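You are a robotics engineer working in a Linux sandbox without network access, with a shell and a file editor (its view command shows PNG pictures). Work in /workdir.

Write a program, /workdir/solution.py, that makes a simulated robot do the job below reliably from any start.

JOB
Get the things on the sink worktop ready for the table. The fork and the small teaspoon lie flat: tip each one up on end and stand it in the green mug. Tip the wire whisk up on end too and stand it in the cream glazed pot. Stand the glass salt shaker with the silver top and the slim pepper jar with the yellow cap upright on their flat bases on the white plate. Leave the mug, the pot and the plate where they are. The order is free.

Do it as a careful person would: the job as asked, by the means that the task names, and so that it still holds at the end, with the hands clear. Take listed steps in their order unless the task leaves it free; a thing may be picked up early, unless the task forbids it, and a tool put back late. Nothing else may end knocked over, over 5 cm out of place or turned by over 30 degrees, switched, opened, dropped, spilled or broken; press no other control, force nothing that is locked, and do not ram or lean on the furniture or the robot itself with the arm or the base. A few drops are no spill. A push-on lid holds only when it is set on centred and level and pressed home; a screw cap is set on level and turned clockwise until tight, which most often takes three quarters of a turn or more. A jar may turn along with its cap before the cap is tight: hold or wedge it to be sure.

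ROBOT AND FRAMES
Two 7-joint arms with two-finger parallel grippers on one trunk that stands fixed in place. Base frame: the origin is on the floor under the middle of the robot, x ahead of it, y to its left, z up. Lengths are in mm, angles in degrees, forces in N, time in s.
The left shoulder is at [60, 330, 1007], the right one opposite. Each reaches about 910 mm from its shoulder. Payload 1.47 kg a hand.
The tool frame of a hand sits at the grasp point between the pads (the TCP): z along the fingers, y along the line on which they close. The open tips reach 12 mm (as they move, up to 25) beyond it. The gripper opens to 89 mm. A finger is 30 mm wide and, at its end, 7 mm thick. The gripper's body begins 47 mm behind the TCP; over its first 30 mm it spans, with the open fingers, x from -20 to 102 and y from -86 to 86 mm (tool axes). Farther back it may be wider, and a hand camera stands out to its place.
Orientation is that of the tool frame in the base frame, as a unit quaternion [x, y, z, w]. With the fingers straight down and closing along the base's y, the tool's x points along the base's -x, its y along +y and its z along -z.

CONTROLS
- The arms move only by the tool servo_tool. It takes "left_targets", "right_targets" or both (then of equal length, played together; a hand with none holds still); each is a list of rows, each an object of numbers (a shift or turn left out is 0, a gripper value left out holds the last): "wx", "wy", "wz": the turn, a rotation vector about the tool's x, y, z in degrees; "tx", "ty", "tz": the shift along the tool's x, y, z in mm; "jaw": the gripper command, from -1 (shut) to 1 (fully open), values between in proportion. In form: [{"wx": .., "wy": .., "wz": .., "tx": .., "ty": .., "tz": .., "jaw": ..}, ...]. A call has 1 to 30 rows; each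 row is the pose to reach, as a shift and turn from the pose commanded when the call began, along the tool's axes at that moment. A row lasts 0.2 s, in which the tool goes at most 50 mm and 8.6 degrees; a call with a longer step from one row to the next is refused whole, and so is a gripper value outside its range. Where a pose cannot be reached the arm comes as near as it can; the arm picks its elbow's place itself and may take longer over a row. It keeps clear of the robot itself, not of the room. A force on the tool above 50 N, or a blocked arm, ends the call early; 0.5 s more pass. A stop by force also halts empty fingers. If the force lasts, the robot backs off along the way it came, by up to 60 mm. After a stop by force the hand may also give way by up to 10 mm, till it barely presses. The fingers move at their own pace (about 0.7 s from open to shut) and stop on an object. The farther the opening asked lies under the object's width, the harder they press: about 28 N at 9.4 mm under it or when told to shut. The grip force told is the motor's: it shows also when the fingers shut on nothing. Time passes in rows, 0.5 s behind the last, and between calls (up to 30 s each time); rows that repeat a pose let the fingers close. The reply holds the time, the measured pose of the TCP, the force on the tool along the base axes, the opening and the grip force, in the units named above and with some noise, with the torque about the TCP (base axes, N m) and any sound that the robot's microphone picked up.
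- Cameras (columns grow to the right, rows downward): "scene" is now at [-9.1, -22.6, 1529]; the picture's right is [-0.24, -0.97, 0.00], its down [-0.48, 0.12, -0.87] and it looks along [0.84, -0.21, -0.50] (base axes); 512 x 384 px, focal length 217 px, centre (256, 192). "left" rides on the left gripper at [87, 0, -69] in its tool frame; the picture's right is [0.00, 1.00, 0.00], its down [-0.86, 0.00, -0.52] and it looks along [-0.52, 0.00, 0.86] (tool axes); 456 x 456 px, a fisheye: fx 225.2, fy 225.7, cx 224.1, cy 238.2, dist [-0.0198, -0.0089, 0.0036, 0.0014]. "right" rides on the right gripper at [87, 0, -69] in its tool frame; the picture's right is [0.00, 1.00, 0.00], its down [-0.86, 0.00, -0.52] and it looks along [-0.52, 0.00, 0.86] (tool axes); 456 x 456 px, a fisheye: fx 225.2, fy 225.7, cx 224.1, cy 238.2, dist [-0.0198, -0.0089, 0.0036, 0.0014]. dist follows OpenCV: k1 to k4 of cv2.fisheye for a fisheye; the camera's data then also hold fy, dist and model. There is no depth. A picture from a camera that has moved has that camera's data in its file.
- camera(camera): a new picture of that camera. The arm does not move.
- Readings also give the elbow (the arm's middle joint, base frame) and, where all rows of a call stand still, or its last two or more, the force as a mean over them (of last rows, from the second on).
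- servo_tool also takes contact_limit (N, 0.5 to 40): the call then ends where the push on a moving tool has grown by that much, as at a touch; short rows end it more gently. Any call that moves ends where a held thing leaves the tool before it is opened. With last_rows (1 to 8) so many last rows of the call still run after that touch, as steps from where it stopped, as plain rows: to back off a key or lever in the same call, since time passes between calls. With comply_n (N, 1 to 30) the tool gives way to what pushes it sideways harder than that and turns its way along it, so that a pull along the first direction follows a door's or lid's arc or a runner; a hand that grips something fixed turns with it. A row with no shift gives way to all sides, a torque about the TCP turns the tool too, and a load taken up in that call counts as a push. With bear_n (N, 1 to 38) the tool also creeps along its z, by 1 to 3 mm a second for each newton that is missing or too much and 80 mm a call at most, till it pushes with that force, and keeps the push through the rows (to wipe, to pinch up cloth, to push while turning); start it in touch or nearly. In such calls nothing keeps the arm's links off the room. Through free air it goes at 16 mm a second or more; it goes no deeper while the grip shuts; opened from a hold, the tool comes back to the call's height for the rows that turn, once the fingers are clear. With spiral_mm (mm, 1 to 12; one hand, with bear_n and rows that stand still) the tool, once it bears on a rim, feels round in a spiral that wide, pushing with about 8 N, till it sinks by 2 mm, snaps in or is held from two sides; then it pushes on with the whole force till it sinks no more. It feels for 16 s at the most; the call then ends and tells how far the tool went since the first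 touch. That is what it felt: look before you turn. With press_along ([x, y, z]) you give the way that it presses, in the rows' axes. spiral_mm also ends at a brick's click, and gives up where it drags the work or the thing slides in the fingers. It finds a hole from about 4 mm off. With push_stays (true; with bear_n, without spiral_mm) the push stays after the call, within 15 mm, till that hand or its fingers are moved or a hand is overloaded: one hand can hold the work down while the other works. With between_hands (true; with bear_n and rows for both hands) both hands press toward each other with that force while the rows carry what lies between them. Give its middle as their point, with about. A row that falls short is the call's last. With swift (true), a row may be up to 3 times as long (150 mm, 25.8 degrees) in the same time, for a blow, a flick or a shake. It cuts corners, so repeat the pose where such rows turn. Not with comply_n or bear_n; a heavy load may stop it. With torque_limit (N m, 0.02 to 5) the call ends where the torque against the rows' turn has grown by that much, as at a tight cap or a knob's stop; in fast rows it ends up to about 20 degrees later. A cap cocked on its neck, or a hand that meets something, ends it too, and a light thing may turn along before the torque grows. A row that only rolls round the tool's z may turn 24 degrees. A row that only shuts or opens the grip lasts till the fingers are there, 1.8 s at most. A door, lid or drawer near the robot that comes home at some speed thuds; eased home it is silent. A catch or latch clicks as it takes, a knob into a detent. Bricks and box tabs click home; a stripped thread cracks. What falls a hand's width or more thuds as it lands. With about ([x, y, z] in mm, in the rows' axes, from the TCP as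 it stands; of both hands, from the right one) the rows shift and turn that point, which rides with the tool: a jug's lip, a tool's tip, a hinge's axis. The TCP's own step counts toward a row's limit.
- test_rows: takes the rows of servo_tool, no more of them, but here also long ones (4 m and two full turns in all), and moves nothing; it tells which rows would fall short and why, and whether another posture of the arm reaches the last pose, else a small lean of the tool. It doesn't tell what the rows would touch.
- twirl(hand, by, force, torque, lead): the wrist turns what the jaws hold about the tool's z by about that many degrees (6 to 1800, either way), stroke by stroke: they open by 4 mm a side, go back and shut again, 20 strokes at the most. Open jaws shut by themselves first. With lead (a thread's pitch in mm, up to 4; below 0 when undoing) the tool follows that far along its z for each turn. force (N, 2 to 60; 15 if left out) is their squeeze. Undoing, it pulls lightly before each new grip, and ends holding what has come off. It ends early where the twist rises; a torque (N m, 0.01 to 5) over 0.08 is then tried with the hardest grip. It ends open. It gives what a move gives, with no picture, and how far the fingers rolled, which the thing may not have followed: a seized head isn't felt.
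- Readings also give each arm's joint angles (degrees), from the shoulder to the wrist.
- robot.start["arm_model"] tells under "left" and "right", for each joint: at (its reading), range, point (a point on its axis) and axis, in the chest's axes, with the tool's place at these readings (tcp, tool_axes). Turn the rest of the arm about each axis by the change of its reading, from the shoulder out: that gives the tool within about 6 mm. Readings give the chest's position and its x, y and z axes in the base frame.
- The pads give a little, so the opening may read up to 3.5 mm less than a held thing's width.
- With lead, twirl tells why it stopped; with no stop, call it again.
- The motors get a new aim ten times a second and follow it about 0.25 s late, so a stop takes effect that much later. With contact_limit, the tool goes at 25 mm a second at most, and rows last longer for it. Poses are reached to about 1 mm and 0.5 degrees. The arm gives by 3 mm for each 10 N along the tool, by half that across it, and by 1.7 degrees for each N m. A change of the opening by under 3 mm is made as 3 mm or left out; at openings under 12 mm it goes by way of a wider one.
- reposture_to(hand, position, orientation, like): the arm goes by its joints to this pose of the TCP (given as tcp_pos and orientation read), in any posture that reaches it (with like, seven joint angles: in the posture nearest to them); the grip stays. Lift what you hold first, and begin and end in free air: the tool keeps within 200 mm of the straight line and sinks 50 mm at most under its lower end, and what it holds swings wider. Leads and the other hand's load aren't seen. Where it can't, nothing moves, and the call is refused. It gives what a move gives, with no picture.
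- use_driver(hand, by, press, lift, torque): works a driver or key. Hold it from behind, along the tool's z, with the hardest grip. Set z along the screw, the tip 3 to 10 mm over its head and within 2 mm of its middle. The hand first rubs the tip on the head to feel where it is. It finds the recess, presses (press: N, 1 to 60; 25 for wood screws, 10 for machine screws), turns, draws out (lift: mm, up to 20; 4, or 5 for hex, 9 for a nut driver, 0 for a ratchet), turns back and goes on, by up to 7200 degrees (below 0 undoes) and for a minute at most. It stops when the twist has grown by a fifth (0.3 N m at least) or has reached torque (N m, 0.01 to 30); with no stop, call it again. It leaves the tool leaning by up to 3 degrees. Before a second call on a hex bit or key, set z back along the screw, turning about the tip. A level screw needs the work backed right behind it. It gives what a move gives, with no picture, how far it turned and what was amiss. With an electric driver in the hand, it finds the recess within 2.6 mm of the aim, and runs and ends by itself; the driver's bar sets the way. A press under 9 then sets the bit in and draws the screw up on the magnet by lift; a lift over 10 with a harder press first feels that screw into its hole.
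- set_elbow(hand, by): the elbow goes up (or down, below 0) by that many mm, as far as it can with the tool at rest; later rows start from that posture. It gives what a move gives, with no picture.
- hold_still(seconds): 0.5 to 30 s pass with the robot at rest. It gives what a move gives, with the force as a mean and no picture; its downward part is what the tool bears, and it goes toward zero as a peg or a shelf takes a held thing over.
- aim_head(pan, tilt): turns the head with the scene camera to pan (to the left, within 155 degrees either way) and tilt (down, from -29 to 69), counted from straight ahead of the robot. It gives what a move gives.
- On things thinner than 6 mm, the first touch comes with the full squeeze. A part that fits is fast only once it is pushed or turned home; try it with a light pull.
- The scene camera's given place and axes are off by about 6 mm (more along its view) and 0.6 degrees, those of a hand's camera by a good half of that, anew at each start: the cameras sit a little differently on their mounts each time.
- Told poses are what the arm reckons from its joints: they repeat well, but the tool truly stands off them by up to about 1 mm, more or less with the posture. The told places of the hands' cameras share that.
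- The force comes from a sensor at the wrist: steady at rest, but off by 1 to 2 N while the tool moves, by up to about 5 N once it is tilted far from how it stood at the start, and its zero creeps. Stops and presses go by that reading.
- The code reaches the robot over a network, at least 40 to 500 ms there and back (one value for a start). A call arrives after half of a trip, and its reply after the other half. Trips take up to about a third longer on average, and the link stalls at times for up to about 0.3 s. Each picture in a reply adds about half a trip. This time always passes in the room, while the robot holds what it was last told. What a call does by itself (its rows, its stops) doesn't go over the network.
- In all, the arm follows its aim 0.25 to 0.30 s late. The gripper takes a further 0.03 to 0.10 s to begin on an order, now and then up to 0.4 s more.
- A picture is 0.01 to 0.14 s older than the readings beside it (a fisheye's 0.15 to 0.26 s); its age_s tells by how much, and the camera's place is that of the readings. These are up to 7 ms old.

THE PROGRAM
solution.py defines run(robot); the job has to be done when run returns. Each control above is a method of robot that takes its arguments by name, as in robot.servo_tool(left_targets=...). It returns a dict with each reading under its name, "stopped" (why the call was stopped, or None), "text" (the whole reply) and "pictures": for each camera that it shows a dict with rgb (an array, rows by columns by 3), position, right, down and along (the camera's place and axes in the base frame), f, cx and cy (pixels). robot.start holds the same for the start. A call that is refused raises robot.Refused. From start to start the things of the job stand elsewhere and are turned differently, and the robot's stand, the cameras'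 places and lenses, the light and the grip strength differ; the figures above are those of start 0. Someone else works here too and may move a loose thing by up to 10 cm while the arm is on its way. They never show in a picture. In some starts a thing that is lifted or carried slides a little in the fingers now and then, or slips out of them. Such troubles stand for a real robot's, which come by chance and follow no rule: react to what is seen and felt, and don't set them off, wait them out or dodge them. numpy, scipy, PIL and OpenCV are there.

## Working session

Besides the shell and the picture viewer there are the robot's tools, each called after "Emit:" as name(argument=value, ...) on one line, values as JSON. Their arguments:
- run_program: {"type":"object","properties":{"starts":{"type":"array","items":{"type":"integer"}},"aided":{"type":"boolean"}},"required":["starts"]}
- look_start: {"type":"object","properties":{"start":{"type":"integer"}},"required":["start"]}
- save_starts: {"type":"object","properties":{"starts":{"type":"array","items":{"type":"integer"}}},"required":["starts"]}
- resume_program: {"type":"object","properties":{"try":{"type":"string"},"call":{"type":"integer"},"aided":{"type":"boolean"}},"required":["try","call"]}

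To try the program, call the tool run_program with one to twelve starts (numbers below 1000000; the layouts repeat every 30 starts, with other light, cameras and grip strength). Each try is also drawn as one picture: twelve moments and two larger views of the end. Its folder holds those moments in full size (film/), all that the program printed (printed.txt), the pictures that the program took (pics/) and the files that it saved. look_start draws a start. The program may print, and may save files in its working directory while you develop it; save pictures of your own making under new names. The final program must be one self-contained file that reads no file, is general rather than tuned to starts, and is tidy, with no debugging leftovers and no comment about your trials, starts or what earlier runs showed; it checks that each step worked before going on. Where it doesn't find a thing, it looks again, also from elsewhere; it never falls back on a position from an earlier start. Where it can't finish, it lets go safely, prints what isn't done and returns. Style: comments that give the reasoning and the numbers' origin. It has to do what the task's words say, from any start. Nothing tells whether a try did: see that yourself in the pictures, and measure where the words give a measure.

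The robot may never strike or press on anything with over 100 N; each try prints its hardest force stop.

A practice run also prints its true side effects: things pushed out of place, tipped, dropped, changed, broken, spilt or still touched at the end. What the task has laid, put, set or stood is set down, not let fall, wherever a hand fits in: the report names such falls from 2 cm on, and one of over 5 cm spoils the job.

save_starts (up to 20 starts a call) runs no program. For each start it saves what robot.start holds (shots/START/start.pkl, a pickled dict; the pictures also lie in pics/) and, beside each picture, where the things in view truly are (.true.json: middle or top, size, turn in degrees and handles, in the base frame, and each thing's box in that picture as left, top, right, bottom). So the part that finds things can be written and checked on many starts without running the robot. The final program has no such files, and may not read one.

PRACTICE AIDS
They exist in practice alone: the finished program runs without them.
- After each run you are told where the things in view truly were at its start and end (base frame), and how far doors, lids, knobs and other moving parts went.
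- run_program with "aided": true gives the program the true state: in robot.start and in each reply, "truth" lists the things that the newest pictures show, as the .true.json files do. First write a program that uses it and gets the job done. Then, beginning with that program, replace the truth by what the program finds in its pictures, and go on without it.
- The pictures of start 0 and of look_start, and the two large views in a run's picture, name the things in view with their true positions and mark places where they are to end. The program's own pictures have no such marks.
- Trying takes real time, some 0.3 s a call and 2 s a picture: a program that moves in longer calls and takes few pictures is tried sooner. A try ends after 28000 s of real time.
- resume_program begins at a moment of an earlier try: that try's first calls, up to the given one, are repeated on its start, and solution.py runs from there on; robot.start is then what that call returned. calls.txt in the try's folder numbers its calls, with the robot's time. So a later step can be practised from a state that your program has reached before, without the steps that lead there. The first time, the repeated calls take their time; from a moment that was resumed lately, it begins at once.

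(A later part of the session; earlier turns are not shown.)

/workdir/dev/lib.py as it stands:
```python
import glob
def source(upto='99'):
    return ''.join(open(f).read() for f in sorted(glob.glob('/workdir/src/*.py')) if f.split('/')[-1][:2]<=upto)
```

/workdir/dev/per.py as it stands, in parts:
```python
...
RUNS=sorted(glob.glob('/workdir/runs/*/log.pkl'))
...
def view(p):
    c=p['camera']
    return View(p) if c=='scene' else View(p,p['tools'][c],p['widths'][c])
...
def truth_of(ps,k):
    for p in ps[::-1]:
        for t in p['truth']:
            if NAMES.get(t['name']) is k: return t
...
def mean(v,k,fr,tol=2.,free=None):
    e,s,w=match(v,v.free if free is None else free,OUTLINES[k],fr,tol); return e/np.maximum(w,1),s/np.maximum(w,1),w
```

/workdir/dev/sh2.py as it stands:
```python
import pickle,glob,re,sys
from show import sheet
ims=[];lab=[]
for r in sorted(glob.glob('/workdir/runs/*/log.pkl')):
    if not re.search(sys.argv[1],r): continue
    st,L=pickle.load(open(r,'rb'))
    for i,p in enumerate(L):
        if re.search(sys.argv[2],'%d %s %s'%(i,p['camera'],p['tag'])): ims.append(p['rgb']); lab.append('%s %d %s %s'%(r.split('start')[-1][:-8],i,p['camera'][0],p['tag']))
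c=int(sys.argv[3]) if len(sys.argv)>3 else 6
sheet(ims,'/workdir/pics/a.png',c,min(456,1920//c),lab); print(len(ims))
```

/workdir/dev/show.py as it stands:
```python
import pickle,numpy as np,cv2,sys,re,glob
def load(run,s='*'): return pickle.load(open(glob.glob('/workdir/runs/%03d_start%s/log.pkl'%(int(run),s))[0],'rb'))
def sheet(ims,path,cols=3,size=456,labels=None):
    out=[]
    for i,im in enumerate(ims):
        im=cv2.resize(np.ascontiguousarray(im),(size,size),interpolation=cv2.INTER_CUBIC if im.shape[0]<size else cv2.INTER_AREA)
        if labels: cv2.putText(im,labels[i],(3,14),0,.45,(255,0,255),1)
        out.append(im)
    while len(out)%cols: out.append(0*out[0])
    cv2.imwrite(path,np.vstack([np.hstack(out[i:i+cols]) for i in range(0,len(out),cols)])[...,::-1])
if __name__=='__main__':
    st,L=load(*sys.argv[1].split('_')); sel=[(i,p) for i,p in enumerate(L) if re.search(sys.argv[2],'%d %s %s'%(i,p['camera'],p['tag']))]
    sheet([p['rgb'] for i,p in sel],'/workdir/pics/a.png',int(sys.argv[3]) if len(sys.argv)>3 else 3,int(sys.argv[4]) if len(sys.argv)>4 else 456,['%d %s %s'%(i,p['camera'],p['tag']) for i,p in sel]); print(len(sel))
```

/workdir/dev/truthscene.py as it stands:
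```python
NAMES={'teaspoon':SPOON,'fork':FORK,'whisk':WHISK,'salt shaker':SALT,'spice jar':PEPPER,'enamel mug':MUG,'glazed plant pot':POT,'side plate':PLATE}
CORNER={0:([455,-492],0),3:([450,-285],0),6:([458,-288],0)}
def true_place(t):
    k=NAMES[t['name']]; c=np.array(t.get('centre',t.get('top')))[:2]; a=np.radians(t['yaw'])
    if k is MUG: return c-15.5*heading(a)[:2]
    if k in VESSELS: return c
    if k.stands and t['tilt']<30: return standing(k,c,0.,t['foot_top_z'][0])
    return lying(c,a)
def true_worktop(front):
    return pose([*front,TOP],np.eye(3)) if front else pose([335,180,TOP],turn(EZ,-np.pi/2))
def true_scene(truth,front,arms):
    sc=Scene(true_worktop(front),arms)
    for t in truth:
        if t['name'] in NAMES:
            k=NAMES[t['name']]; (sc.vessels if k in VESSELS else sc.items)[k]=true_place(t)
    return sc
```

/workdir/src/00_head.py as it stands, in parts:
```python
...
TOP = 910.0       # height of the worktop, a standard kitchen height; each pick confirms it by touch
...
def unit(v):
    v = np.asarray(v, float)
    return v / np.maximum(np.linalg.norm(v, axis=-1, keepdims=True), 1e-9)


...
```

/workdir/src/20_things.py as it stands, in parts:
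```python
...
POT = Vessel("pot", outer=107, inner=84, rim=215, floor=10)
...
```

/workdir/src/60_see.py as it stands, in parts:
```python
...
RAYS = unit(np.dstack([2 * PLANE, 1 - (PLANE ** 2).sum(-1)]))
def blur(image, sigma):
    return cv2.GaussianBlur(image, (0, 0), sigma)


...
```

Emit:
run_program(starts=[97,103,116,96], aided=true)

```text
start 97: the program ran to its end; ended at 518 s after 303 calls; force stops 0; side effects: none; picture: runs/019_start97/film.png
truly, at the start (base frame, mm): teaspoon middle [415.0, 152.0, 917.0], turned -31.0 degrees; enamel mug middle [810.0, 105.0, 950.0], turned 131.0 degrees; fork middle [446.0, 50.0, 921.0], turned 11.0 degrees; whisk middle [540.0, -47.0, 937.0], turned -180.0 degrees; glazed plant pot middle [861.0, -185.0, 1017.0], turned -35.0 degrees; spice jar middle [435.0, -405.0, 960.0], turned -79.0 degrees; side plate top [590.0, -237.0, 916.0], turned 90.0 degrees; salt shaker middle [386.0, -157.0, 954.0], turned -40.0 degrees; lid middle [435.0, -405.0, 1004.0], turned -79.0 degrees
truly, at the end (base frame, mm): enamel mug middle [810.0, 103.0, 950.0], turned 131.0 degrees; glazed plant pot middle [861.0, -185.0, 1017.0], turned -35.0 degrees; spice jar middle [568.0, -217.0, 966.0], turned -36.0 degrees; side plate top [590.0, -237.0, 916.0], turned 90.0 degrees; salt shaker middle [613.0, -257.0, 960.0], turned -15.0 degrees
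e pot, but it lies nowhere else on the worktop
  [43] left close mug t=384
     *mug         0->1 seek 0.34/1.0 err [-6.  3.]
  [44] left close mug t=388
     *mug         1->2 stay 0.34/1.0 seek 0.35/1.0 err [-1.  2.]
  [45] left close plate t=393
     *plate       1->2 stay 0.38/1.0 seek 0.39/1.0 err [ 3. -2.]
  [46] left close pepper jar t=396
     *pepper jar  1->2 stay 0.14/0.7 seek 0.34/0.7 err [ 2. -1.]
  [47] right close plate t=410
     *plate       1->2 stay 0.07/1.0 seek 0.07/1.0 err [1. 2.]
== salt shaker right  try 1 at [ 403.8 -159.8  954.9] to [ 615.7 -274.7  960.9] up [ -0.   0. 100.] tool z [ -8.9 -33.  -94. ] [  5.9 -33.7 -94. ]
  [48] right hover salt shaker t=422
     *salt shaker 2->3 stay 0.19/0.7 seek 0.19/0.7 err [-2.  1.]
  [49] right before salt shaker t=427
     *salt shaker 3->4 stay 0.16/0.7 seek 0.16/0.7 err [-3.  4.]
  [50] right before salt shaker t=430
     *salt shaker 4->5 stay 0.19/0.8 seek 0.18/0.7 err [-3.  5.]
  [51] right before salt shaker t=434
     *salt shaker 5->6 stay 0.16/0.8 seek 0.17/0.8 err [-3.  5.]
  shut 37.7 t 435.8
  carried 11 rows, raised 0.0 t 442.6
  ~ [52] above w 37.7 ('in-hand off', array([-2. , -0.3,  1.6]), 'tilt', 0, [952.0, 1040.0])
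  lowered True [-0.1  0.3  0.4] w 37.7
  [53] right close salt shaker t=454
     *salt shaker 0->1 seek 0.34/1.0 err [-5.  4.]
  [54] right close salt shaker t=458
     *salt shaker 1->2 stay 0.38/1.0 seek 0.39/1.0 err [1. 4.]
  [55] right close plate t=463
     *plate       1->2 stay 0.27/1.0 seek 0.28/1.0 err [-2. -0.]
== pepper jar right  try 1 at [ 458.6 -405.5  961. ] to [ 586.9 -223.6  967. ] up [  0.  -0. 100.] tool z [ 17.1 -29.6 -94. ] [ 32.1 -11.7 -94. ]
  [56] right hover pepper jar t=474
     *pepper jar  2->3 stay 0.30/0.8 seek 0.30/0.8 err [-2.  0.]
  [57] right before pepper jar t=480
     *pepper jar  3->4 stay 0.26/0.9 seek 0.26/0.9 err [-4.  2.]
  [58] right before pepper jar t=483
     *pepper jar  4->5 stay 0.23/0.9 seek 0.23/0.9 err [-5.  3.]
  [59] right before pepper jar t=486
     *pepper jar  5->5 stay 0.03/0.6 seek 0.08/0.2 err [-5.  3.]
  shut 42.0 t 488.6
  carried 11 rows, raised 0.0 t 495.6
  ~ [60] above w 41.5 ('in-hand off', array([-0. , -0.4,  2.8]), 'tilt', 1, [950.0, 1051.0])
  lowered True [0.7 0.4 1. ] w 41.5
  [61] right close pepper jar t=507
     *pepper jar  0->1 seek 0.41/1.0 err [-6.  3.]
  [62] right close pepper jar t=512
     *pepper jar  1->2 stay 0.30/0.9 seek 0.29/0.9 err [-0.  4.]
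END clock 518.3 real 637 cpu 84

start 103: the program ran to its end; ended at 539 s after 281 calls; force stops 0; side effects: none; picture: runs/019_start103/film.png
truly, at the start (base frame, mm): teaspoon middle [531.0, 144.0, 917.0], turned -166.0 degrees; enamel mug middle [866.0, 105.0, 950.0], turned -167.0 degrees; fork middle [619.0, 85.0, 921.0], turned -180.0 degrees; whisk middle [619.0, 20.0, 937.0], turned 180.0 degrees; glazed plant pot middle [909.0, -120.0, 1017.0], turned 90.0 degrees; spice jar middle [425.0, -310.0, 960.0], turned -77.0 degrees; side plate top [671.0, -147.0, 916.0], turned -3.0 degrees; salt shaker middle [383.0, -64.0, 954.0], turned 46.0 degrees; lid middle [425.0, -310.0, 1004.0], turned -77.0 degrees
truly, at the end (base frame, mm): teaspoon middle [891.0, 129.0, 970.0], turned -162.0 degrees; enamel mug middle [869.0, 103.0, 950.0], turned -167.0 degrees; fork middle [915.0, 116.0, 986.0], turned -161.0 degrees; whisk middle [883.0, -112.0, 1036.0], turned 5.0 degrees; glazed plant pot middle [909.0, -120.0, 1017.0], turned 90.0 degrees; spice jar middle [650.0, -124.0, 966.0], turned -66.0 degrees; side plate top [671.0, -147.0, 916.0], turned -3.0 degrees; salt shaker middle [693.0, -169.0, 960.0], turned 27.0 degrees
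truly, parts that move: sink unit cupboard door turns from 0 (shut) to 94 (open) degrees: 0 at the start, 0 to 0 on the way, 0 at the end
.0 err [ 2. -1.]
      inside whisk 0.11 ('err', array([12., 11., -4.]), 'true rel', array([-28.,   9., 126.]), 'tilt', 122)
  [36] left close plate t=370
     *plate       1->2 stay 0.49/1.0 seek 0.49/1.0 err [ 1. -0.]
== salt shaker right  try 1 at [403.  -65.2 954.9] to [ 675.  -161.9  960.9] up [  0.  -0. 100.] tool z [  -0.    0. -100.] [  -0.    0. -100.]
  [37] right hover salt shaker t=386
     *salt shaker 2->3 stay 0.15/0.5 seek 0.16/0.5 err [ 0. -2.]
  [38] right before salt shaker t=393
     *salt shaker 3->4 stay 0.19/0.6 seek 0.20/0.7 err [ 1. -2.]
  [39] right before salt shaker t=397
     *salt shaker 4->5 stay 0.23/0.7 seek 0.22/0.7 err [ 4. -2.]
  [40] right before salt shaker t=401
     *salt shaker 5->6 stay 0.19/0.8 seek 0.19/0.8 err [ 5. -2.]
  shut 37.6 t 403.4
  carried 14 rows, raised 0.0 t 414.0
  ~ [41] above w 37.6 ('in-hand off', array([-1.8,  0.8,  2.4]), 'tilt', 1, [952.0, 1040.0])
  lowered True [ 0.  -0.2  0.6] w 37.6
  [42] right close salt shaker t=429
      mug         3->0 stay -0.07/1.0 seek 0.12/1.0 err [-1.  1.]
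     *salt shaker 0->1 seek 0.38/1.0 err [-3. -2.]
  [43] right close salt shaker t=433
      mug         0->0 seek 0.10/0.4 err [-1.  1.]
     *salt shaker 1->2 stay 0.45/1.0 seek 0.45/1.0 err [-2. -2.]
  [44] left close mug t=446
     *mug         0->1 seek 0.25/0.8 err [-1.  5.]
  [45] left close mug t=454
     *mug         1->2 stay 0.24/0.8 seek 0.24/0.8 err [-2.  3.]
  [46] left close plate t=461
     *plate       1->2 stay 0.34/1.0 seek 0.35/1.0 err [1. 1.]
== pepper jar right  try 1 at [ 446.9 -309.9  961. ] to [ 630.8 -117.6  967. ] up [ -0.   0. 100.] tool z [  -0.    0. -100.] [  -0.    0. -100.]
  [47] right hover pepper jar t=481
     *pepper jar  2->3 stay 0.28/0.9 seek 0.28/0.9 err [ 1. -2.]
  [48] right before pepper jar t=488
     *pepper jar  3->4 stay 0.18/0.9 seek 0.18/0.9 err [ 2. -3.]
  [49] right before pepper jar t=492
     *pepper jar  4->5 stay 0.08/0.8 seek 0.08/0.8 err [ 3. -4.]
  [50] right before pepper jar t=497
     *pepper jar  5->5 stay 0.06/0.7 seek 0.07/0.7 err [ 3. -4.]
  shut 41.6 t 500.0
  carried 14 rows, raised 0.0 t 508.9
  ~ [51] above w 41.6 ('in-hand off', array([-1.8,  0.2,  0.5]), 'tilt', 0, [952.0, 1052.0])
  lowered True [-0.2 -0.2 -0.3] w 41.6
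  [52] right close pepper jar t=526
     *pepper jar  0->1 seek 0.43/1.0 err [-3.  0.]
  [53] right close pepper jar t=531
     *pepper jar  1->2 stay 0.32/0.9 seek 0.33/0.9 err [-3. -2.]
END clock 539.1 real 641 cpu 71

start 116: the program ran to its end; ended at 659 s after 331 calls; force stops 0; side effects: none; picture: runs/019_start116/film.png
truly, at the start (base frame, mm): teaspoon middle [729.0, 57.0, 917.0], turned -180.0 degrees; enamel mug middle [871.0, 36.0, 950.0], turned 97.0 degrees; fork middle [446.0, 97.0, 921.0], turned -161.0 degrees; whisk middle [544.0, -69.0, 937.0], turned 170.0 degrees; glazed plant pot middle [889.0, -216.0, 1017.0], turned 11.0 degrees; spice jar middle [391.0, -328.0, 960.0], turned -106.0 degrees; side plate top [579.0, -357.0, 916.0], turned 2.0 degrees; salt shaker middle [405.0, -199.0, 954.0], turned -148.0 degrees; lid middle [391.0, -328.0, 1004.0], turned -106.0 degrees
truly, at the end (base frame, mm): teaspoon middle [897.0, 37.0, 974.0], turned 169.0 degrees; enamel mug middle [871.0, 35.0, 950.0], turned 97.0 degrees; fork middle [904.0, 8.0, 987.0], turned 161.0 degrees; whisk middle [868.0, -219.0, 1043.0], turned -25.0 degrees; glazed plant pot middle [889.0, -216.0, 1017.0], turned 11.0 degrees; spice jar middle [558.0, -335.0, 966.0], turned -82.0 degrees; side plate top [579.0, -357.0, 916.0], turned 2.0 degrees; salt shaker middle [600.0, -377.0, 960.0], turned -133.0 degrees
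truly, parts that move: sink unit cupboard door turns from 0 (shut) to 94 (open) degrees: 0 at the start, 0 to 0 on the way, 0 at the end; tap spout turns from 0 (shut) to 60 (open) degrees: 0 at the start, 0 to 0 on the way, 0 at the end; tap lever turns from 0 (shut) to 40 (open) degrees: -0 at the start, -0 to -0 on the way, -0 at the end
t sweep whisk t=489
     *whisk       0->0 seek 0.01/0.0 err [28. 33. 25.] BAD
  [48] right sweep whisk t=498
     *whisk       0->0 seek 0.02/0.0 err [28. 33. 25.] BAD
  [49] right sweep whisk t=508
     *whisk       0->0 seek 0.03/0.1 err [28. 33. 25.] BAD
the whisk is not to be made out in the pot, but it lies nowhere else on the worktop
  [50] right close plate t=514
     *plate       1->2 stay 0.32/0.9 seek 0.33/0.9 err [0. 3.]
== salt shaker right  try 1 at [ 423.7 -199.2  954.9] to [ 590.9 -391.9  960.9] up [  0.   0. 100.] tool z [-40.6 -40.6 -81.9] [-28.7 -49.7 -81.9]
  [51] right hover salt shaker t=527
     *salt shaker 2->3 stay 0.21/0.8 seek 0.22/0.8 err [ 0. -0.]
  [52] right before salt shaker t=535
     *salt shaker 3->4 stay 0.17/0.9 seek 0.18/0.9 err [1. 0.]
  [53] right before salt shaker t=539
     *salt shaker 4->5 stay 0.19/0.9 seek 0.19/0.9 err [ 1. -0.]
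  [54] right before salt shaker t=543
     *salt shaker 5->6 stay 0.11/1.0 seek 0.11/0.4 err [2. 1.]
  shut 37.6 t 546.4
  carried 12 rows, raised 0.0 t 557.5
  ~ [55] above w 37.6 ('in-hand off', array([-3. , -0. ,  3.8]), 'tilt', 1, [951.0, 1040.0])
  lowered True [-0.1  0.5  0.6] w 37.6
  [56] right close salt shaker t=571
     *salt shaker 0->0 seek 0.11/0.5 err [0. 2.]
  [57] right close salt shaker t=580
     *salt shaker 0->1 seek 0.36/1.0 err [-1.  2.]
  [58] right close salt shaker t=589
     *salt shaker 1->2 stay 0.14/0.5 seek 0.14/0.5 err [0. 3.]
  [59] right close plate t=593
     *plate       1->2 stay 0.41/0.9 seek 0.42/0.9 err [1. 3.]
== pepper jar right  try 1 at [ 414.3 -329.5  961. ] to [ 562.3 -353.6  967. ] up [  0.  -0. 100.] tool z [-19.8 -74.  -64.3] [ 13.3 -75.4 -64.3]
  [60] right hover pepper jar t=602
     *pepper jar  2->3 stay 0.31/0.9 seek 0.31/0.9 err [2. 2.]
  [61] right before pepper jar t=610
     *pepper jar  3->4 stay 0.26/0.9 seek 0.26/0.9 err [ 0. -0.]
  [62] right before pepper jar t=614
     *pepper jar  4->5 stay 0.23/0.9 seek 0.24/0.9 err [ 0. -0.]
  [63] right before pepper jar t=618
     *pepper jar  5->6 stay 0.13/0.8 seek 0.13/0.8 err [1. 3.]
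  shut 42.8 t 620.7
  carried 8 rows, raised 0.0 t 628.5
  ~ [64] above w 42.8 ('in-hand off', array([-0.7, -2. ,  3.7]), 'tilt', 1, [951.0, 1052.0])
  lowered True [0.3 0.6 0.1] w 42.8
  [65] right close pepper jar t=646
     *pepper jar  0->1 seek 0.33/0.8 err [1. 2.]
  [66] right close pepper jar t=650
     *pepper jar  1->2 stay 0.40/0.9 seek 0.40/0.9 err [0. 1.]
END clock 658.5 real 760 cpu 90

start 96: the program ran to its end; ended at 501 s after 276 calls; force stops 0; side effects: none; picture: runs/019_start96/film.png
truly, at the start (base frame, mm): teaspoon middle [510.0, -52.0, 917.0], turned -90.0 degrees; enamel mug middle [553.0, 223.0, 950.0], turned -58.0 degrees; fork middle [565.0, -52.0, 921.0], turned -90.0 degrees; whisk middle [630.0, -52.0, 937.0], turned -90.0 degrees; glazed plant pot middle [912.0, 240.0, 1017.0], turned -10.0 degrees; spice jar middle [844.0, -146.0, 960.0], turned 48.0 degrees; side plate top [820.0, -2.0, 916.0], turned 180.0 degrees; salt shaker middle [544.0, -197.0, 954.0], turned 155.0 degrees
truly, at the end (base frame, mm): teaspoon middle [529.0, 249.0, 968.0], turned -83.0 degrees; enamel mug middle [553.0, 223.0, 950.0], turned -58.0 degrees; fork middle [540.0, 270.0, 988.0], turned -71.0 degrees; whisk middle [888.0, 249.0, 1038.0], turned 1.0 degrees; glazed plant pot middle [912.0, 239.0, 1017.0], turned -10.0 degrees; spice jar middle [800.0, -26.0, 966.0], turned 63.0 degrees; side plate top [820.0, -2.0, 916.0], turned 180.0 degrees; salt shaker middle [852.0, 0.0, 960.0], turned -155.0 degrees
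truly, parts that move: tap spout turns from 0 (shut) to 60 (open) degrees: 0 at the start, 0 to 0 on the way, 0 at the end; tap lever turns from 0 (shut) to 40 (open) degrees: -0 at the start, -0 to -0 on the way, -0 at the end; sink unit cupboard door turns from 0 (shut) to 94 (open) degrees: 0 at the start, 0 to 0 on the way, 0 at the end
ove w 38.0 ('in-hand off', array([-2.6,  0.5, -2.5]), 'tilt', 0, [951.0, 1039.0])
  lowered True [ 0.7 -0.4  0.9] w 38.0
  [40] left close salt shaker t=357
      pot         0->0 seek 0.04/0.1 err [4. 1.]
     *salt shaker 0->1 seek 0.43/1.0 err [ 3. -0.]
  [41] right close salt shaker t=368
      pot         0->0 seek 0.02/0.3 err [4. 1.]
     *salt shaker 1->2 stay 0.36/1.0 seek 0.37/1.0 err [3. 2.]
  [42] right close pot t=372
     *pot         0->1 seek 0.24/1.0 err [0. 1.]
  [43] right close pot t=380
     *pot         1->2 stay 0.22/1.0 seek 0.22/1.0 err [1. 1.]
  [44] right close plate t=386
      mug         3->0 stay -0.10/0.9 seek 0.00/0.0 err [-2. -0.]
     *plate       1->2 stay 0.47/1.0 seek 0.47/1.0 err [-0. -3.]
== pepper jar right  try 1 at [ 868.5 -146.6  961. ] to [820.2 -26.3 967. ] up [  0.  -0. 100.] tool z [ 74.  -19.8 -64.3] [ 76.6  -0.  -64.3]
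  [45] right hover pepper jar t=401
      mug         0->1 seek 0.16/1.0 err [ 411. -417.] BAD
     *pepper jar  2->3 stay 0.14/0.3 seek 0.14/0.4 err [-2. -1.]
  [46] right before pepper jar t=408
     *pepper jar  3->4 stay 0.16/0.5 seek 0.17/0.6 err [-3. -2.]
  [47] right before pepper jar t=412
     *pepper jar  4->5 stay 0.16/0.6 seek 0.16/0.6 err [-1. -3.]
  [48] right before pepper jar t=416
     *pepper jar  5->5 stay 0.06/0.6 seek 0.06/0.6 err [-1. -3.]
  shut 42.8 t 418.4
  carried 9 rows, raised 0.0 t 429.8
  ~ [49] above w 42.8 ('in-hand off', array([ 1.1, -0.4,  2.4]), 'tilt', 0, [951.0, 1052.0])
  lowered True [0.6 0.2 0.8] w 42.8
  [50] right close pepper jar t=443
      mug         1->0 stay -0.18/1.0 seek -0.09/0.9 err [ 411. -417.] BAD
     *pepper jar  0->1 seek 0.21/0.9 err [-5. -2.]
  [51] left close pepper jar t=451
      mug         0->0 seek 0.04/0.1 err [ 411. -417.] BAD
     *pepper jar  1->2 stay 0.32/0.9 seek 0.32/0.9 err [ 1. -2.]
  [52] right close mug t=464
     *mug         0->0 seek 0.01/0.0 err [ 411. -417.] BAD
  [53] right close mug t=468
     *mug         0->0 seek 0.00/0.1 err [ 411. -417.] BAD
  [54] right sweep mug t=475
     *mug         0->0 seek 0.03/0.3 err [ 411. -417.] BAD
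  [55] right sweep mug t=480
     *mug         0->0 seek 0.08/1.0 err [ 411. -417.] BAD
  [56] right sweep mug t=485
     *mug         0->0 seek 0.03/0.5 err [ 411. -417.] BAD
  [57] right sweep mug t=489
     *mug         0->1 seek 0.18/0.8 err [ 3. -1.]
  [58] right close mug t=494
     *mug         1->2 stay 0.28/0.8 seek 0.29/0.8 err [ 2. -0.]
END clock 500.6 real 577 cpu 64
```

```bash
cd /workdir; cat runs/019_start97/printed.txt | cut -c1-210 | head -150
```

```text
  [0] left survey t=15
  [1] left survey t=21
  [2] left survey t=24
  [3] left survey t=28
      pot         0->1 seek 0.24/1.0 err [ 2. -3.]
      mug         0->1 seek 0.35/1.0 err [ 3. -3.]
      plate       0->1 seek 0.57/1.0 err [ 1. -5.]
      pepper jar  0->1 seek 0.20/0.7 err [ 1. -8.]
      whisk       0->1 seek 0.27/1.0 err [-3. -3.  1.]
      salt shaker 0->1 seek 0.18/0.9 err [-1. -5.]
      fork        0->1 seek 0.13/0.9 err [ 3. -2.  1.]
      teaspoon    0->1 seek 0.26/0.7 err [-4. -2. -2.]
  [4] left close pot t=43
     *pot         1->2 stay 0.24/0.9 seek 0.24/0.9 err [ 3. -3.]
  [5] left close mug t=46
     *mug         1->2 stay 0.44/1.0 seek 0.44/1.0 err [ 3. -2.]
  [6] left close plate t=49
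     *plate       1->2 stay 0.48/1.0 seek 0.49/1.0 err [ 1. -5.]
  [7] left close pepper jar t=52
     *pepper jar  1->2 stay 0.35/0.7 seek 0.35/0.7 err [ 1. -4.]
  [8] left close whisk t=56
     *whisk       1->2 stay 0.22/1.0 seek 0.22/1.0 err [-0. -3.  1.]
  [9] left close salt shaker t=61
     *salt shaker 1->2 stay 0.28/0.9 seek 0.28/0.9 err [-1. -3.]
  [10] left close fork t=64
      mug         2->1 stay -0.08/1.0 seek 0.18/0.8 err [-17.  -1.] BAD
     *fork        1->2 stay 0.30/0.9 seek 0.30/0.9 err [ 1. -2.  0.]
  [11] left close teaspoon t=67
     *teaspoon    1->2 stay 0.27/0.8 seek 0.29/0.8 err [-5. -2. -2.]
  [12] left close mug t=72
     *mug         1->2 stay 0.27/0.9 seek 0.31/0.9 err [-6. -2.]
== teaspoon right  try 1 at [410.2 150.3 910. ] to [826.7 121.  978.2] up [ 8.9 33.  94. ] tool z [   0.   -0. -100.] [ 69.5  66.1 -28.4]
  [13] right hover teaspoon t=89
     *teaspoon    2->3 stay 0.20/0.7 seek 0.24/0.7 err [-9.  1.  0.]
  [14] right before teaspoon t=99
     *teaspoon    3->4 stay 0.16/0.5 seek 0.17/0.5 err [-13.   4.   1.] BAD
  shut 9.1 t 101.4
  carried 26 rows, raised 0.0 t 107.7
  ~ [15] above w 9.1 ('in-hand off', array([-8.1,  0.9,  0.1]), 'tilt', 74, [1002.0, 1143.0])
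  lowered True [0.5 0.5 0. ] w 8.9
  [16] right check teaspoon t=123
  [17] left check teaspoon t=134
     *mug         2->3 stay 0.33/1.0 seek 0.35/1.0 err [-2.  0.]
      inside teaspoon 0.20 ('err', array([-3.,  5.,  3.]), 'true rel', array([ 7., 21., 60.]), 'tilt', 55)
  [18] left close mug t=142
     *mug         1->2 stay 0.25/0.9 seek 0.26/0.9 err [-1.  1.]
== fork left  try 1 at [446.5  47.8 910. ] to [ 800.2   64.3 1009.7] up [-24.2 -24.2  94. ] tool z [ 20.4   4.  -97.8] [ 29.9 -92.2 -24.6]
  [19] left hover fork t=154
     *fork        2->3 stay 0.29/0.9 seek 0.30/0.9 err [-0. -2.  0.]
  [20] left before fork t=164
     *fork        3->4 stay 0.25/0.8 seek 0.26/0.8 err [-1. -2.  0.]
  shut 9.6 t 166.5
  carried 23 rows, raised 0.0 t 171.5
  ~ [21] above w 9.6 ('in-hand off', array([ 4.2, -0.7,  5.7]), 'tilt', 93, [1011.0, 1206.0])
  lowered True [-0.1 -0.1 -0.8] w 9.6
  [22] left check fork t=184
  [23] left check fork t=187
     *mug         2->3 stay 0.32/1.0 seek 0.33/1.0 err [1. 0.]
      inside fork 0.22 ('err', array([ 7.,  0., -6.]), 'true rel', array([-23., -26.,  78.]), 'tilt', 54)
      inside teaspoon 0.21 ('err', array([4., 3., 2.]), 'true rel', array([-2., 24., 60.]), 'tilt', 64)
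  [24] left close pot t=192
     *pot         1->2 stay 0.25/1.0 seek 0.25/1.0 err [ 4. -1.]
== whisk right  try 1 at [539.6 -50.2 910. ] to [ 874.8 -151.5 1057.7] up [-8.9 33.  94. ] tool z [  -0.   -0. -100.] [95.8 28.   6.1]
  [25] right hover whisk t=210
      plate       2->1 stay -0.09/0.7 seek 0.21/0.8 err [ 2. 18.] BAD
     *whisk       2->3 stay 0.25/1.0 seek 0.25/1.0 err [-1.  3.  1.]
  [26] right before whisk t=218
     *whisk       3->4 stay 0.14/0.7 seek 0.14/0.7 err [-0.  6.  0.]
  shut 20.9 t 220.4
  carried 26 rows, raised 0.0 t 227.4
  ~ [27] above w 20.9 ('in-hand off', array([1. , 0.9, 0.8]), 'tilt', 93, [1142.0, 1436.0])
  lowered True [-0.6  0.1 14.8] w 20.9
  [28] right check whisk t=246
  [29] right check whisk t=250
     *pot         2->3 stay 0.34/1.0 seek 0.33/1.0 err [4. 4.]
      inside whisk 0.06 ('err', array([13.,  2., -2.]), 'true rel', array([-27., -11., 131.]), 'tilt', 77)
  [30] right check whisk t=255
  [31] right check whisk t=259
     *pot         3->4 stay 0.31/1.0 seek 0.31/1.0 err [5. 1.]
      inside whisk 0.07 ('err', array([27., 21., -8.]), 'true rel', array([-28.,  -8., 131.]), 'tilt', 77)
  [32] left close whisk t=272
      plate       1->1 stay -0.17/1.0 seek 0.44/1.0 err [ 2. -6.]
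     *whisk       0->0 seek 0.07/0.2 err [37. 41. 13.] BAD
  [33] left close whisk t=277
     *whisk       0->0 seek 0.04/0.1 err [37. 41. 13.] BAD
  [34] left sweep whisk t=285
     *whisk       0->0 seek 0.05/0.1 err [37. 41. 13.] BAD
  [35] right sweep whisk t=303
      mug         3->0 stay -0.13/1.0 seek 0.08/1.0 err [1. 0.]
     *whisk       0->0 seek 0.01/0.0 err [37. 41. 13.] BAD
  [36] left sweep whisk t=316
      mug         0->0 seek 0.06/0.4 err [1. 0.]
     *whisk       0->0 seek 0.09/0.2 err [37. 41. 13.] BAD
  [37] left sweep whisk t=321
      mug         0->1 seek 0.30/1.0 err [ 3. -1.]
     *whisk       0->0 seek 0.01/0.4 err [37. 41. 13.] BAD
  [38] right sweep whisk t=334
      pepper jar  2->1 stay -0.02/0.7 seek 0.21/0.7 err [17.  4.] BAD
     *whisk       0->0 seek 0.10/0.2 err [37. 41. 13.] BAD
  [39] right sweep whisk t=344
      mug         1->1 stay -0.08/1.0 seek 0.14/1.0 err [-23.   3.] BAD
     *whisk       0->0 seek 0.09/0.2 err [37. 41. 13.] BAD
  [40] right sweep whisk t=350
      mug         1->0 stay -0.01/0.8 seek 0.13/0.7 err [-23.   3.] BAD
      pepper jar  1->1 stay -0.08/0.9 seek 0.13/0.9 err [-5. 11.] BAD
     *whisk       0->0 seek 0.06/0.2 err [37. 41. 13.] BAD
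  [41] right sweep whisk t=358
      mug         0->0 seek 0.04/0.1 err [-23.   3.] BAD
     *whisk       0->0 seek 0.09/0.3 err [37. 41. 13.] BAD
  [42] right sweep whisk t=367
      mug         0->0 seek 0.11/0.9 err [-23.   3.] BAD
     *whisk       0->0 seek 0.08/0.2 err [37. 41. 13.] BAD
the whisk is not to be made out in the pot, but it lies nowhere else on the worktop
  [43] left close mug t=384
     *mug         0->1 seek 0.34/1.0 err [-6.  3.]
  [44] left close mug t=388
     *mug         1->2 stay 0.34/1.0 seek 0.35/1.0 err [-1.  2.]
  [45] left close plate t=393
     *plate       1->2 stay 0.38/1.0 seek 0.39/1.0 err [ 3. -2.]
  [46] left close pepper jar t=396
     *pepper jar  1->2 stay 0.14/0.7 seek 0.34/0.7 err [ 2. -1.]
  [47] right close plate t=410
     *plate       1->2 stay 0.07/1.0 seek 0.07/1.0 err [1. 2.]
== salt shaker right  try 1 at [ 403.8 -159.8  954.9] to [ 615.7 -274.7  960.9] up [ -0.   0. 100.] tool z [ -8.9 -33.  -94. ] [  5.9 -33.7 -94. ]
  [48] right hover salt shaker t=422
     *salt shaker 2->3 stay 0.19/0.7 seek 0.19/0.7 err [-2.  1.]
  [49] right before salt shaker t=427
     *salt shaker 3->4 stay 0.16/0.7 seek 0.16/0.7 err [-3.  4.]
  [50] right before salt shaker t=430
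     *salt shaker 4->5 stay 0.19/0.8 seek 0.18/0.7 err [-3.  5.]
  [51] right before salt shaker t=434
     *salt shaker 5->6 stay 0.16/0.8 seek 0.17/0.8 err [-3.  5.]
  shut 37.7 t 435.8
  carried 11 rows, raised 0.0 t 442.6
  ~ [52] above w 37.7 ('in-hand off', array([-2. , -0.3,  1.6]), 'tilt', 0, [952.0, 1040.0])
  lowered True [-0.1  0.3  0.4] w 37.7
  [53] right close salt shaker t=454
     *salt shaker 0->1 seek 0.34/1.0 err [-5.  4.]
  [54] right close salt shaker t=458
     *salt shaker 1->2 stay 0.38/1.0 seek 0.39/1.0 err [1. 4.]
  [55] right close plate t=463
     *plate       1->2 stay 0.27/1.0 seek 0.28/1.0 err [-2. -0.]
== pepper jar right  try 1 at [ 458.6 -405.5  961. ] to [ 586.9 -223.6  967. ] up [  0.  -0. 100.] tool z [ 17.1 -29.6 -94. ] [ 32.1 -11.7 -94. ]
  [56] right hover pepper jar t=474
     *pepper jar  2->3 stay 0.30/0.8 seek 0.30/0.8 err [-2.  0.]
  [57] right before pepper jar t=480
     *pepper jar  3->4 stay 0.26/0.9 seek 0.26/0.9 err [-4.  2.]
  [58] right before pepper jar t=483
     *pepper jar  4->5 stay 0.23/0.9 seek 0.23/0.9 err [-5.  3.]
  [59] right before pepper jar t=486
```

View /workdir/runs/019_start97/film.png

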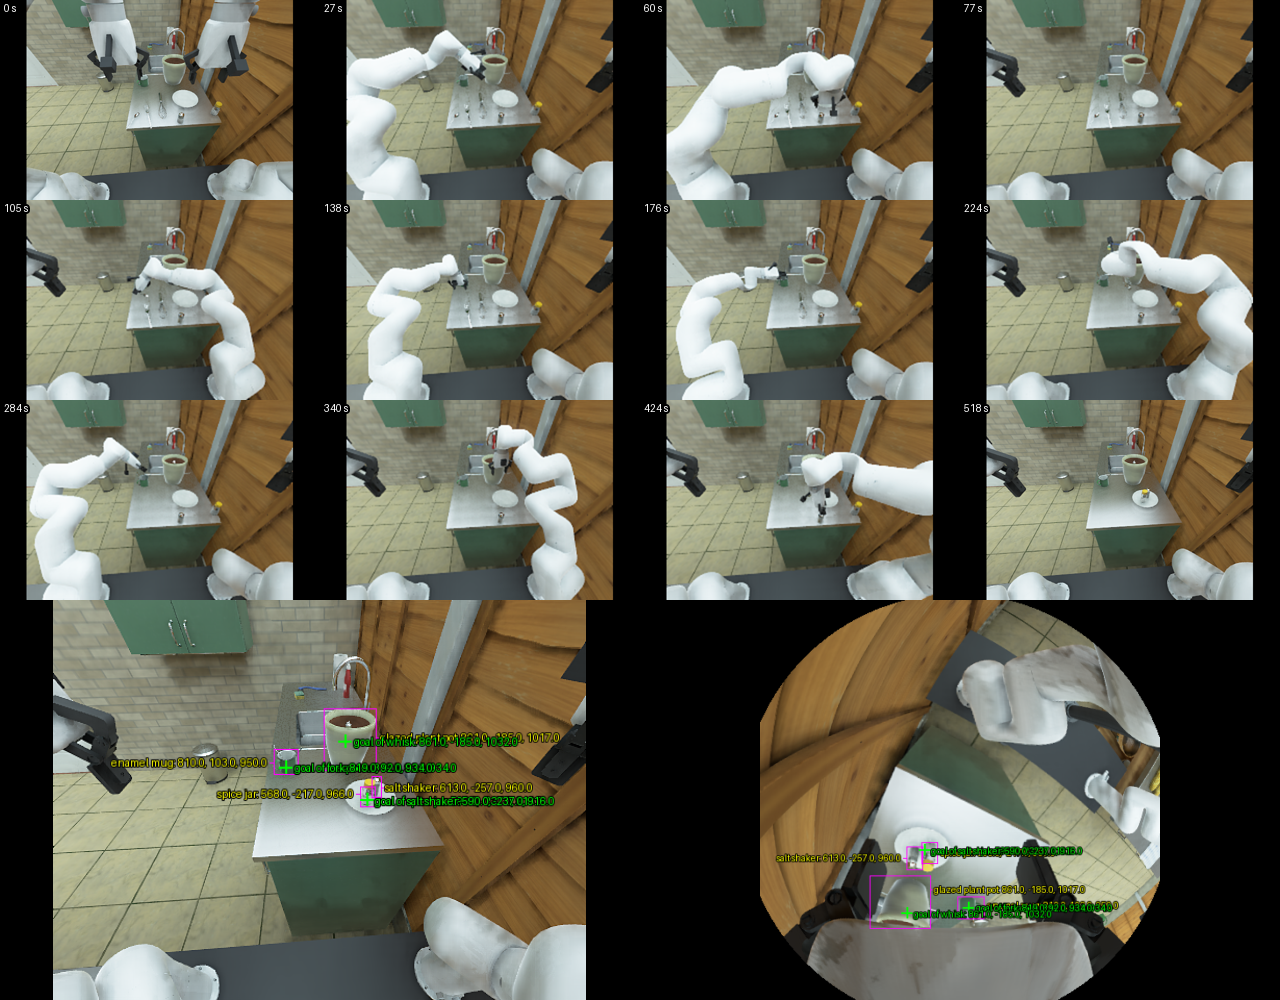

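```bash
cd /workdir; grep -h -E "inside whisk|== whisk" runs/019*/printed.txt | cut -c1-200; cd dev; python3 sh2.py '019_' 'check whisk' 5
```

```text
== whisk left RELAY try 1 at [620.1  20.1 910. ] to [500.2 -90.2 910. ] up [49.9 86.4 -6.5] tool z [ 20.8   0.3 -97.8] [ 10.4  18.  -97.8]
== whisk right  try 2 at [500.5 -93.3 910. ] to [ 897.  -123.7 1064.2] up [-33.   -8.9  94. ] tool z [-10.2 -18.1 -97.8] [94.6 25.3 20.4]
      inside whisk 0.11 ('err', array([12., 11., -4.]), 'true rel', array([-28.,   9., 126.]), 'tilt', 122)
== whisk right  try 1 at [544.4 -70.1 910. ] to [ 895.6 -186.5 1060.9] up [-17.1  29.6  94. ] tool z [  -0.    0. -100.] [97.2  4.5 23.2]
      inside whisk 0.04 ('err', array([ 2., -5.,  2.]), 'true rel', array([-25.,  -5., 133.]), 'tilt', 58)
      inside whisk 0.00 ('err', array([93., 11., 34.]), 'true rel', array([-23.,  -6., 133.]), 'tilt', 58)
== whisk left  try 1 at [631.8 -55.5 910. ] to [ 902.9  238.4 1064.2] up [-33.   -8.9  94. ] tool z [  0.3 -20.8 -97.8] [94.6 25.3 20.4]
      inside whisk 0.06 ('err', array([ 9., -0., -4.]), 'true rel', array([-29.,   8., 128.]), 'tilt', 113)
      inside whisk 0.15 ('err', array([22., 13., -2.]), 'true rel', array([-28.,   9., 128.]), 'tilt', 113)
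== whisk right  try 1 at [539.6 -50.2 910. ] to [ 874.8 -151.5 1057.7] up [-8.9 33.  94. ] tool z [  -0.   -0. -100.] [95.8 28.   6.1]
      inside whisk 0.06 ('err', array([13.,  2., -2.]), 'true rel', array([-27., -11., 131.]), 'tilt', 77)
      inside whisk 0.07 ('err', array([27., 21., -8.]), 'true rel', array([-28.,  -8., 131.]), 'tilt', 77)
14
```

View /workdir/pics/a.png

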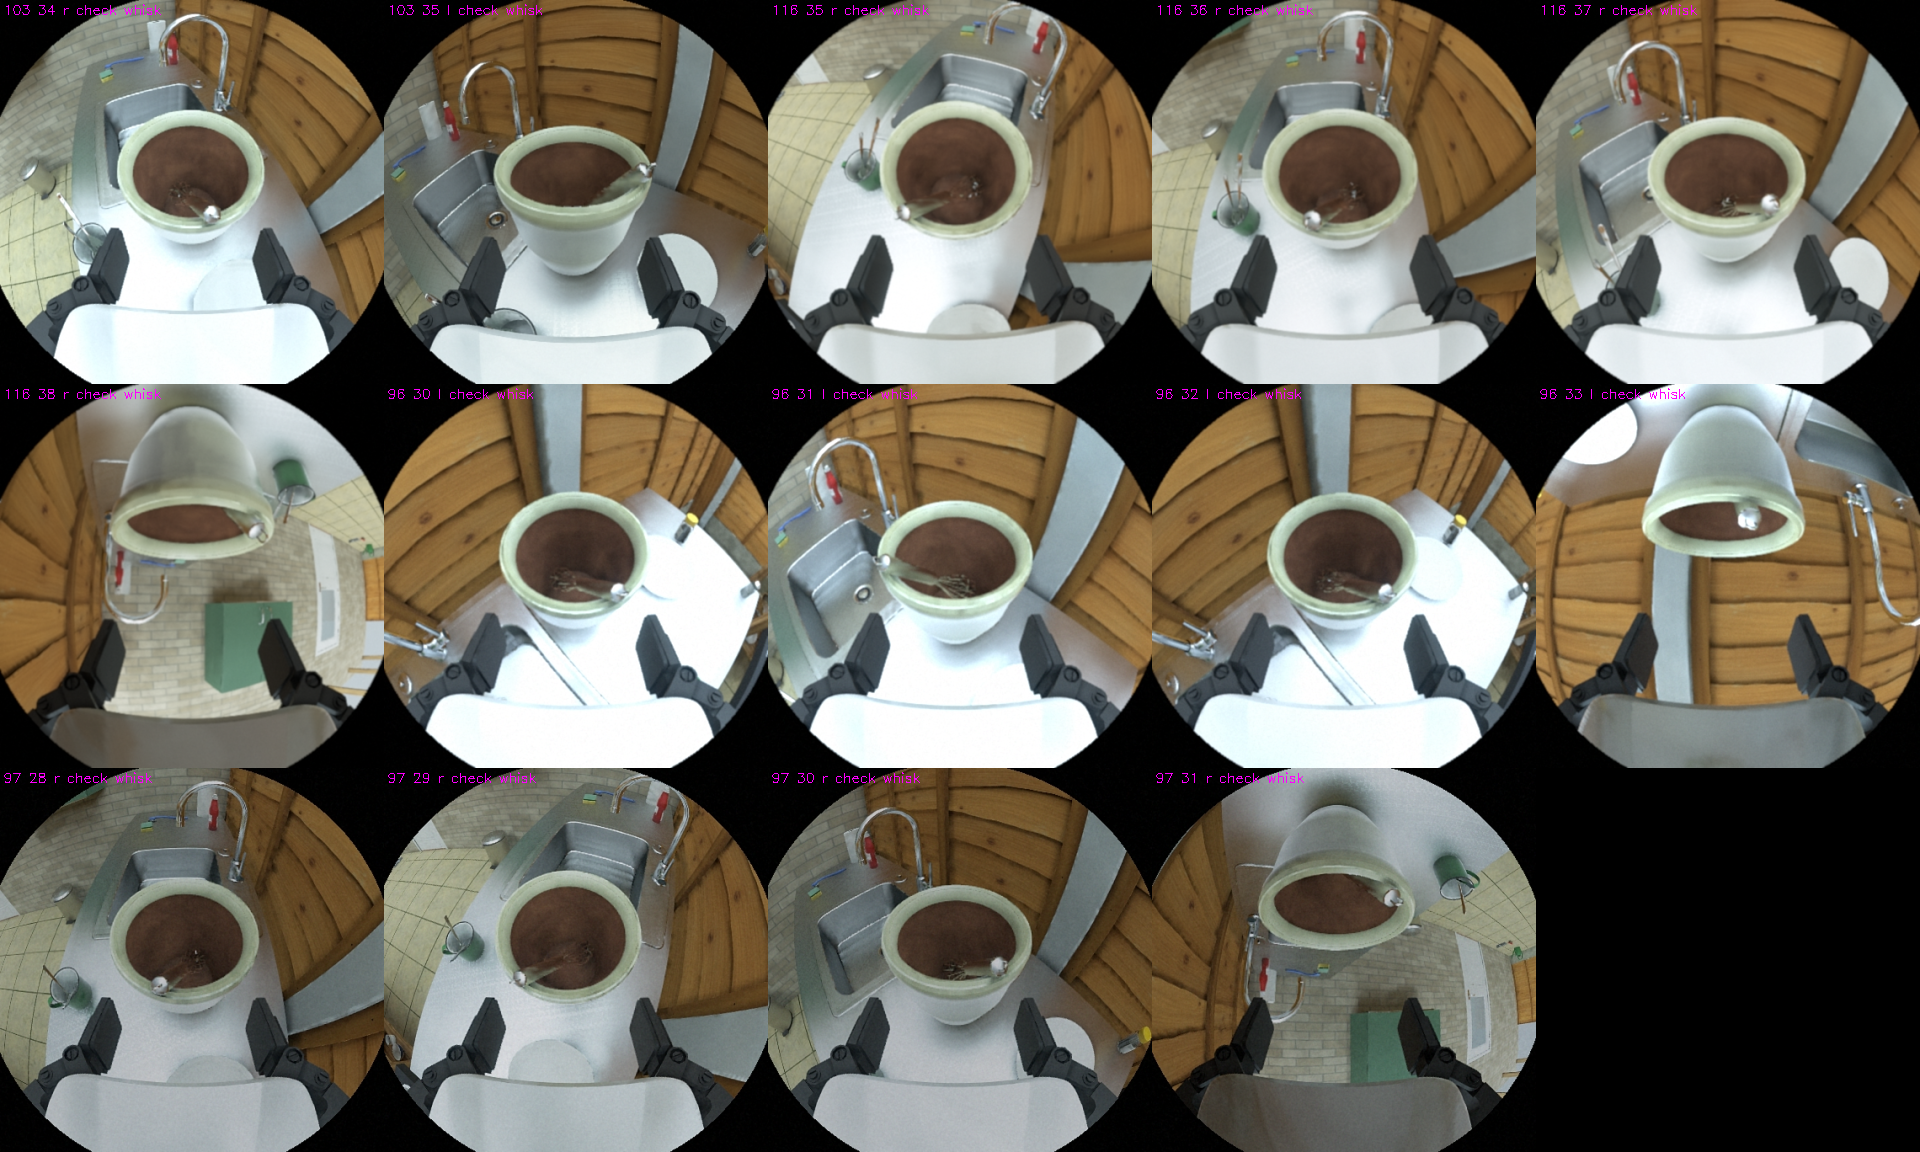

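```bash
cd /workdir/dev; cat > t_mouth.py <<'EOF'
from per import *
def mouth(v,xy):
    rays=RAYS@v.axes
    def within(z,r): return np.linalg.norm((v.eye+rays*(z-v.eye[2])/np.minimum(rays[...,2:],-1e-3))[...,:2]-xy,axis=-1)<r
    m=v.free&within(TOP+186,76)&within(POT.rim,80)
    red,green,blue=np.moveaxis(blur(v.rgb,1.)+8,-1,0); g=(green/red)[m]
    if m.sum()<50: return [0,0,0]
    return [m.sum()/1000,100*v.edges.max(-1)[m].mean(),100*(g>np.median(g)+.12).mean()]
for r in RUNS:
    if '009' in r: continue
    st,L=pickle.load(open(r,'rb')); out={0:[],1:[]}
    for p in L:
        t=truth_of([p],POT)
        if t is None or p['camera']=='scene': continue
        xy=true_place(t); to=np.r_[xy,POT.rim]-p['position']
        if p['tag']=='check whisk': out[1].append(mouth(view(p),xy+[3,-3]))
        elif p['tag'] in('survey','close pot') and np.linalg.norm(to)<400 and unit(to)[2]<-.6 and unit(to)@p['along']>.7 and not any(q['tag']=='check whisk' and q['clock']<p['clock'] for q in L): out[0].append(mouth(view(p),xy+[3,-3]))
    print(r[14:-8],'empty',*np.round(out[0],1),'| whisk',*np.round(out[1],1))
EOF
python3 t_mouth.py
```

```text
013_start0 empty [11.5  1.2  0. ] | whisk [9.3 1.9 0.2]
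013_start13 empty | whisk [8.7 2.  2.3]
013_start4 empty | whisk [9.8 2.9 3. ]
017_start4 empty | whisk [9.9 2.8 0.5]
018_start103 empty | whisk [8.7 1.8 0.4] [8.6 3.7 7. ]
018_start108 empty | whisk [8.6 1.8 2.5] [7.  0.8 0.7]
018_start116 empty | whisk [8.6 1.7 0.4] [9.9 2.8 3.1]
018_start119 empty [24.7  1.1  0. ] | whisk [ 8.6  3.5 10. ] [ 8.8  3.9 11.4]
018_start96 empty [11.4  1.3  0. ] | whisk [8.8 2.3 0.5] [8.6 3.7 8.1]
018_start97 empty | whisk [9.9 1.8 0.8] [7.  1.1 2. ]
019_start103 empty [8.4 0.6 0. ] [11.  1.  0.] | whisk [8.6 1.9 0.5] [5.1 1.1 1.7]
019_start116 empty [11.   1.1  0. ] | whisk [10.1  2.4  2. ] [8.9 1.7 0.8] [7.  0.8 0.2] [2.9 0.4 0. ]
019_start96 empty [9.7 0.7 0. ] [11.1  1.1  0. ] | whisk [8.7 2.5 2.4] [ 7.7  3.5 12.2] [8.7 2.4 2.9] [ 2.9  3.9 17.3]
019_start97 empty [9.8 0.8 0. ] | whisk [9.  1.6 0.2] [10.1  2.1  1.1] [7.  1.2 1.6] [5.5 1.1 3.1]
```

```bash
cd /workdir/dev; python3 - <<'EOF'
s=open('t_mouth.py').read()
s=s.replace("return [m.sum()/1000,100*v.edges.max(-1)[m].mean(),100*(g>np.median(g)+.12).mean()]","return [100*(g>np.median(g)+d).mean() for d in (.04,.06,.08)]").replace("within(TOP+186,76)&within(POT.rim,80)","within(TOP+186,79)&within(POT.rim,83)")
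open('t_mouth.py','w').write(s)
EOF
python3 t_mouth.py
```

```text
013_start0 empty [4.7 0.  0. ] | whisk [4.6 1.1 0.7]
013_start13 empty | whisk [8.5 6.4 5.1]
013_start4 empty | whisk [11.9  6.3  4.4]
017_start4 empty | whisk [8.9 3.  1.5]
018_start103 empty | whisk [6.1 2.1 1.3] [15.5 11.7  9.9]
018_start108 empty | whisk [8.4 6.5 5.2] [2.4 1.7 1.6]
018_start116 empty | whisk [4.9 1.5 0.8] [11.2  6.4  5. ]
018_start119 empty [5.9 0.1 0. ] | whisk [20.  16.7 14.7] [20.8 18.1 16. ]
018_start96 empty [10.7  2.3  0. ] | whisk [10.7  4.9  2. ] [18.5 14.3 11.8]
018_start97 empty | whisk [9.  3.9 2.2] [5.1 4.1 3.5]
019_start103 empty [0. 0. 0.] [3.4 0.  0. ] | whisk [6.4 3.  1.7] [3.9 3.7 3.5]
019_start116 empty [4.8 0.1 0. ] | whisk [9.9 5.2 3.9] [6.  2.5 1.6] [1.6 1.2 0.9] [0.9 0.7 0.5]
019_start96 empty [3.9 1.1 0. ] [8.2 1.8 0.1] | whisk [16.5 10.4  6.7] [17.8 16.6 15.5] [17.4 10.7  7.2] [20.1 19.  18.3]
019_start97 empty [2.6 0.6 0. ] | whisk [7.  2.8 1.4] [9.  4.5 3.4] [6.5 5.4 4.6] [5.2 4.9 4.8]
```

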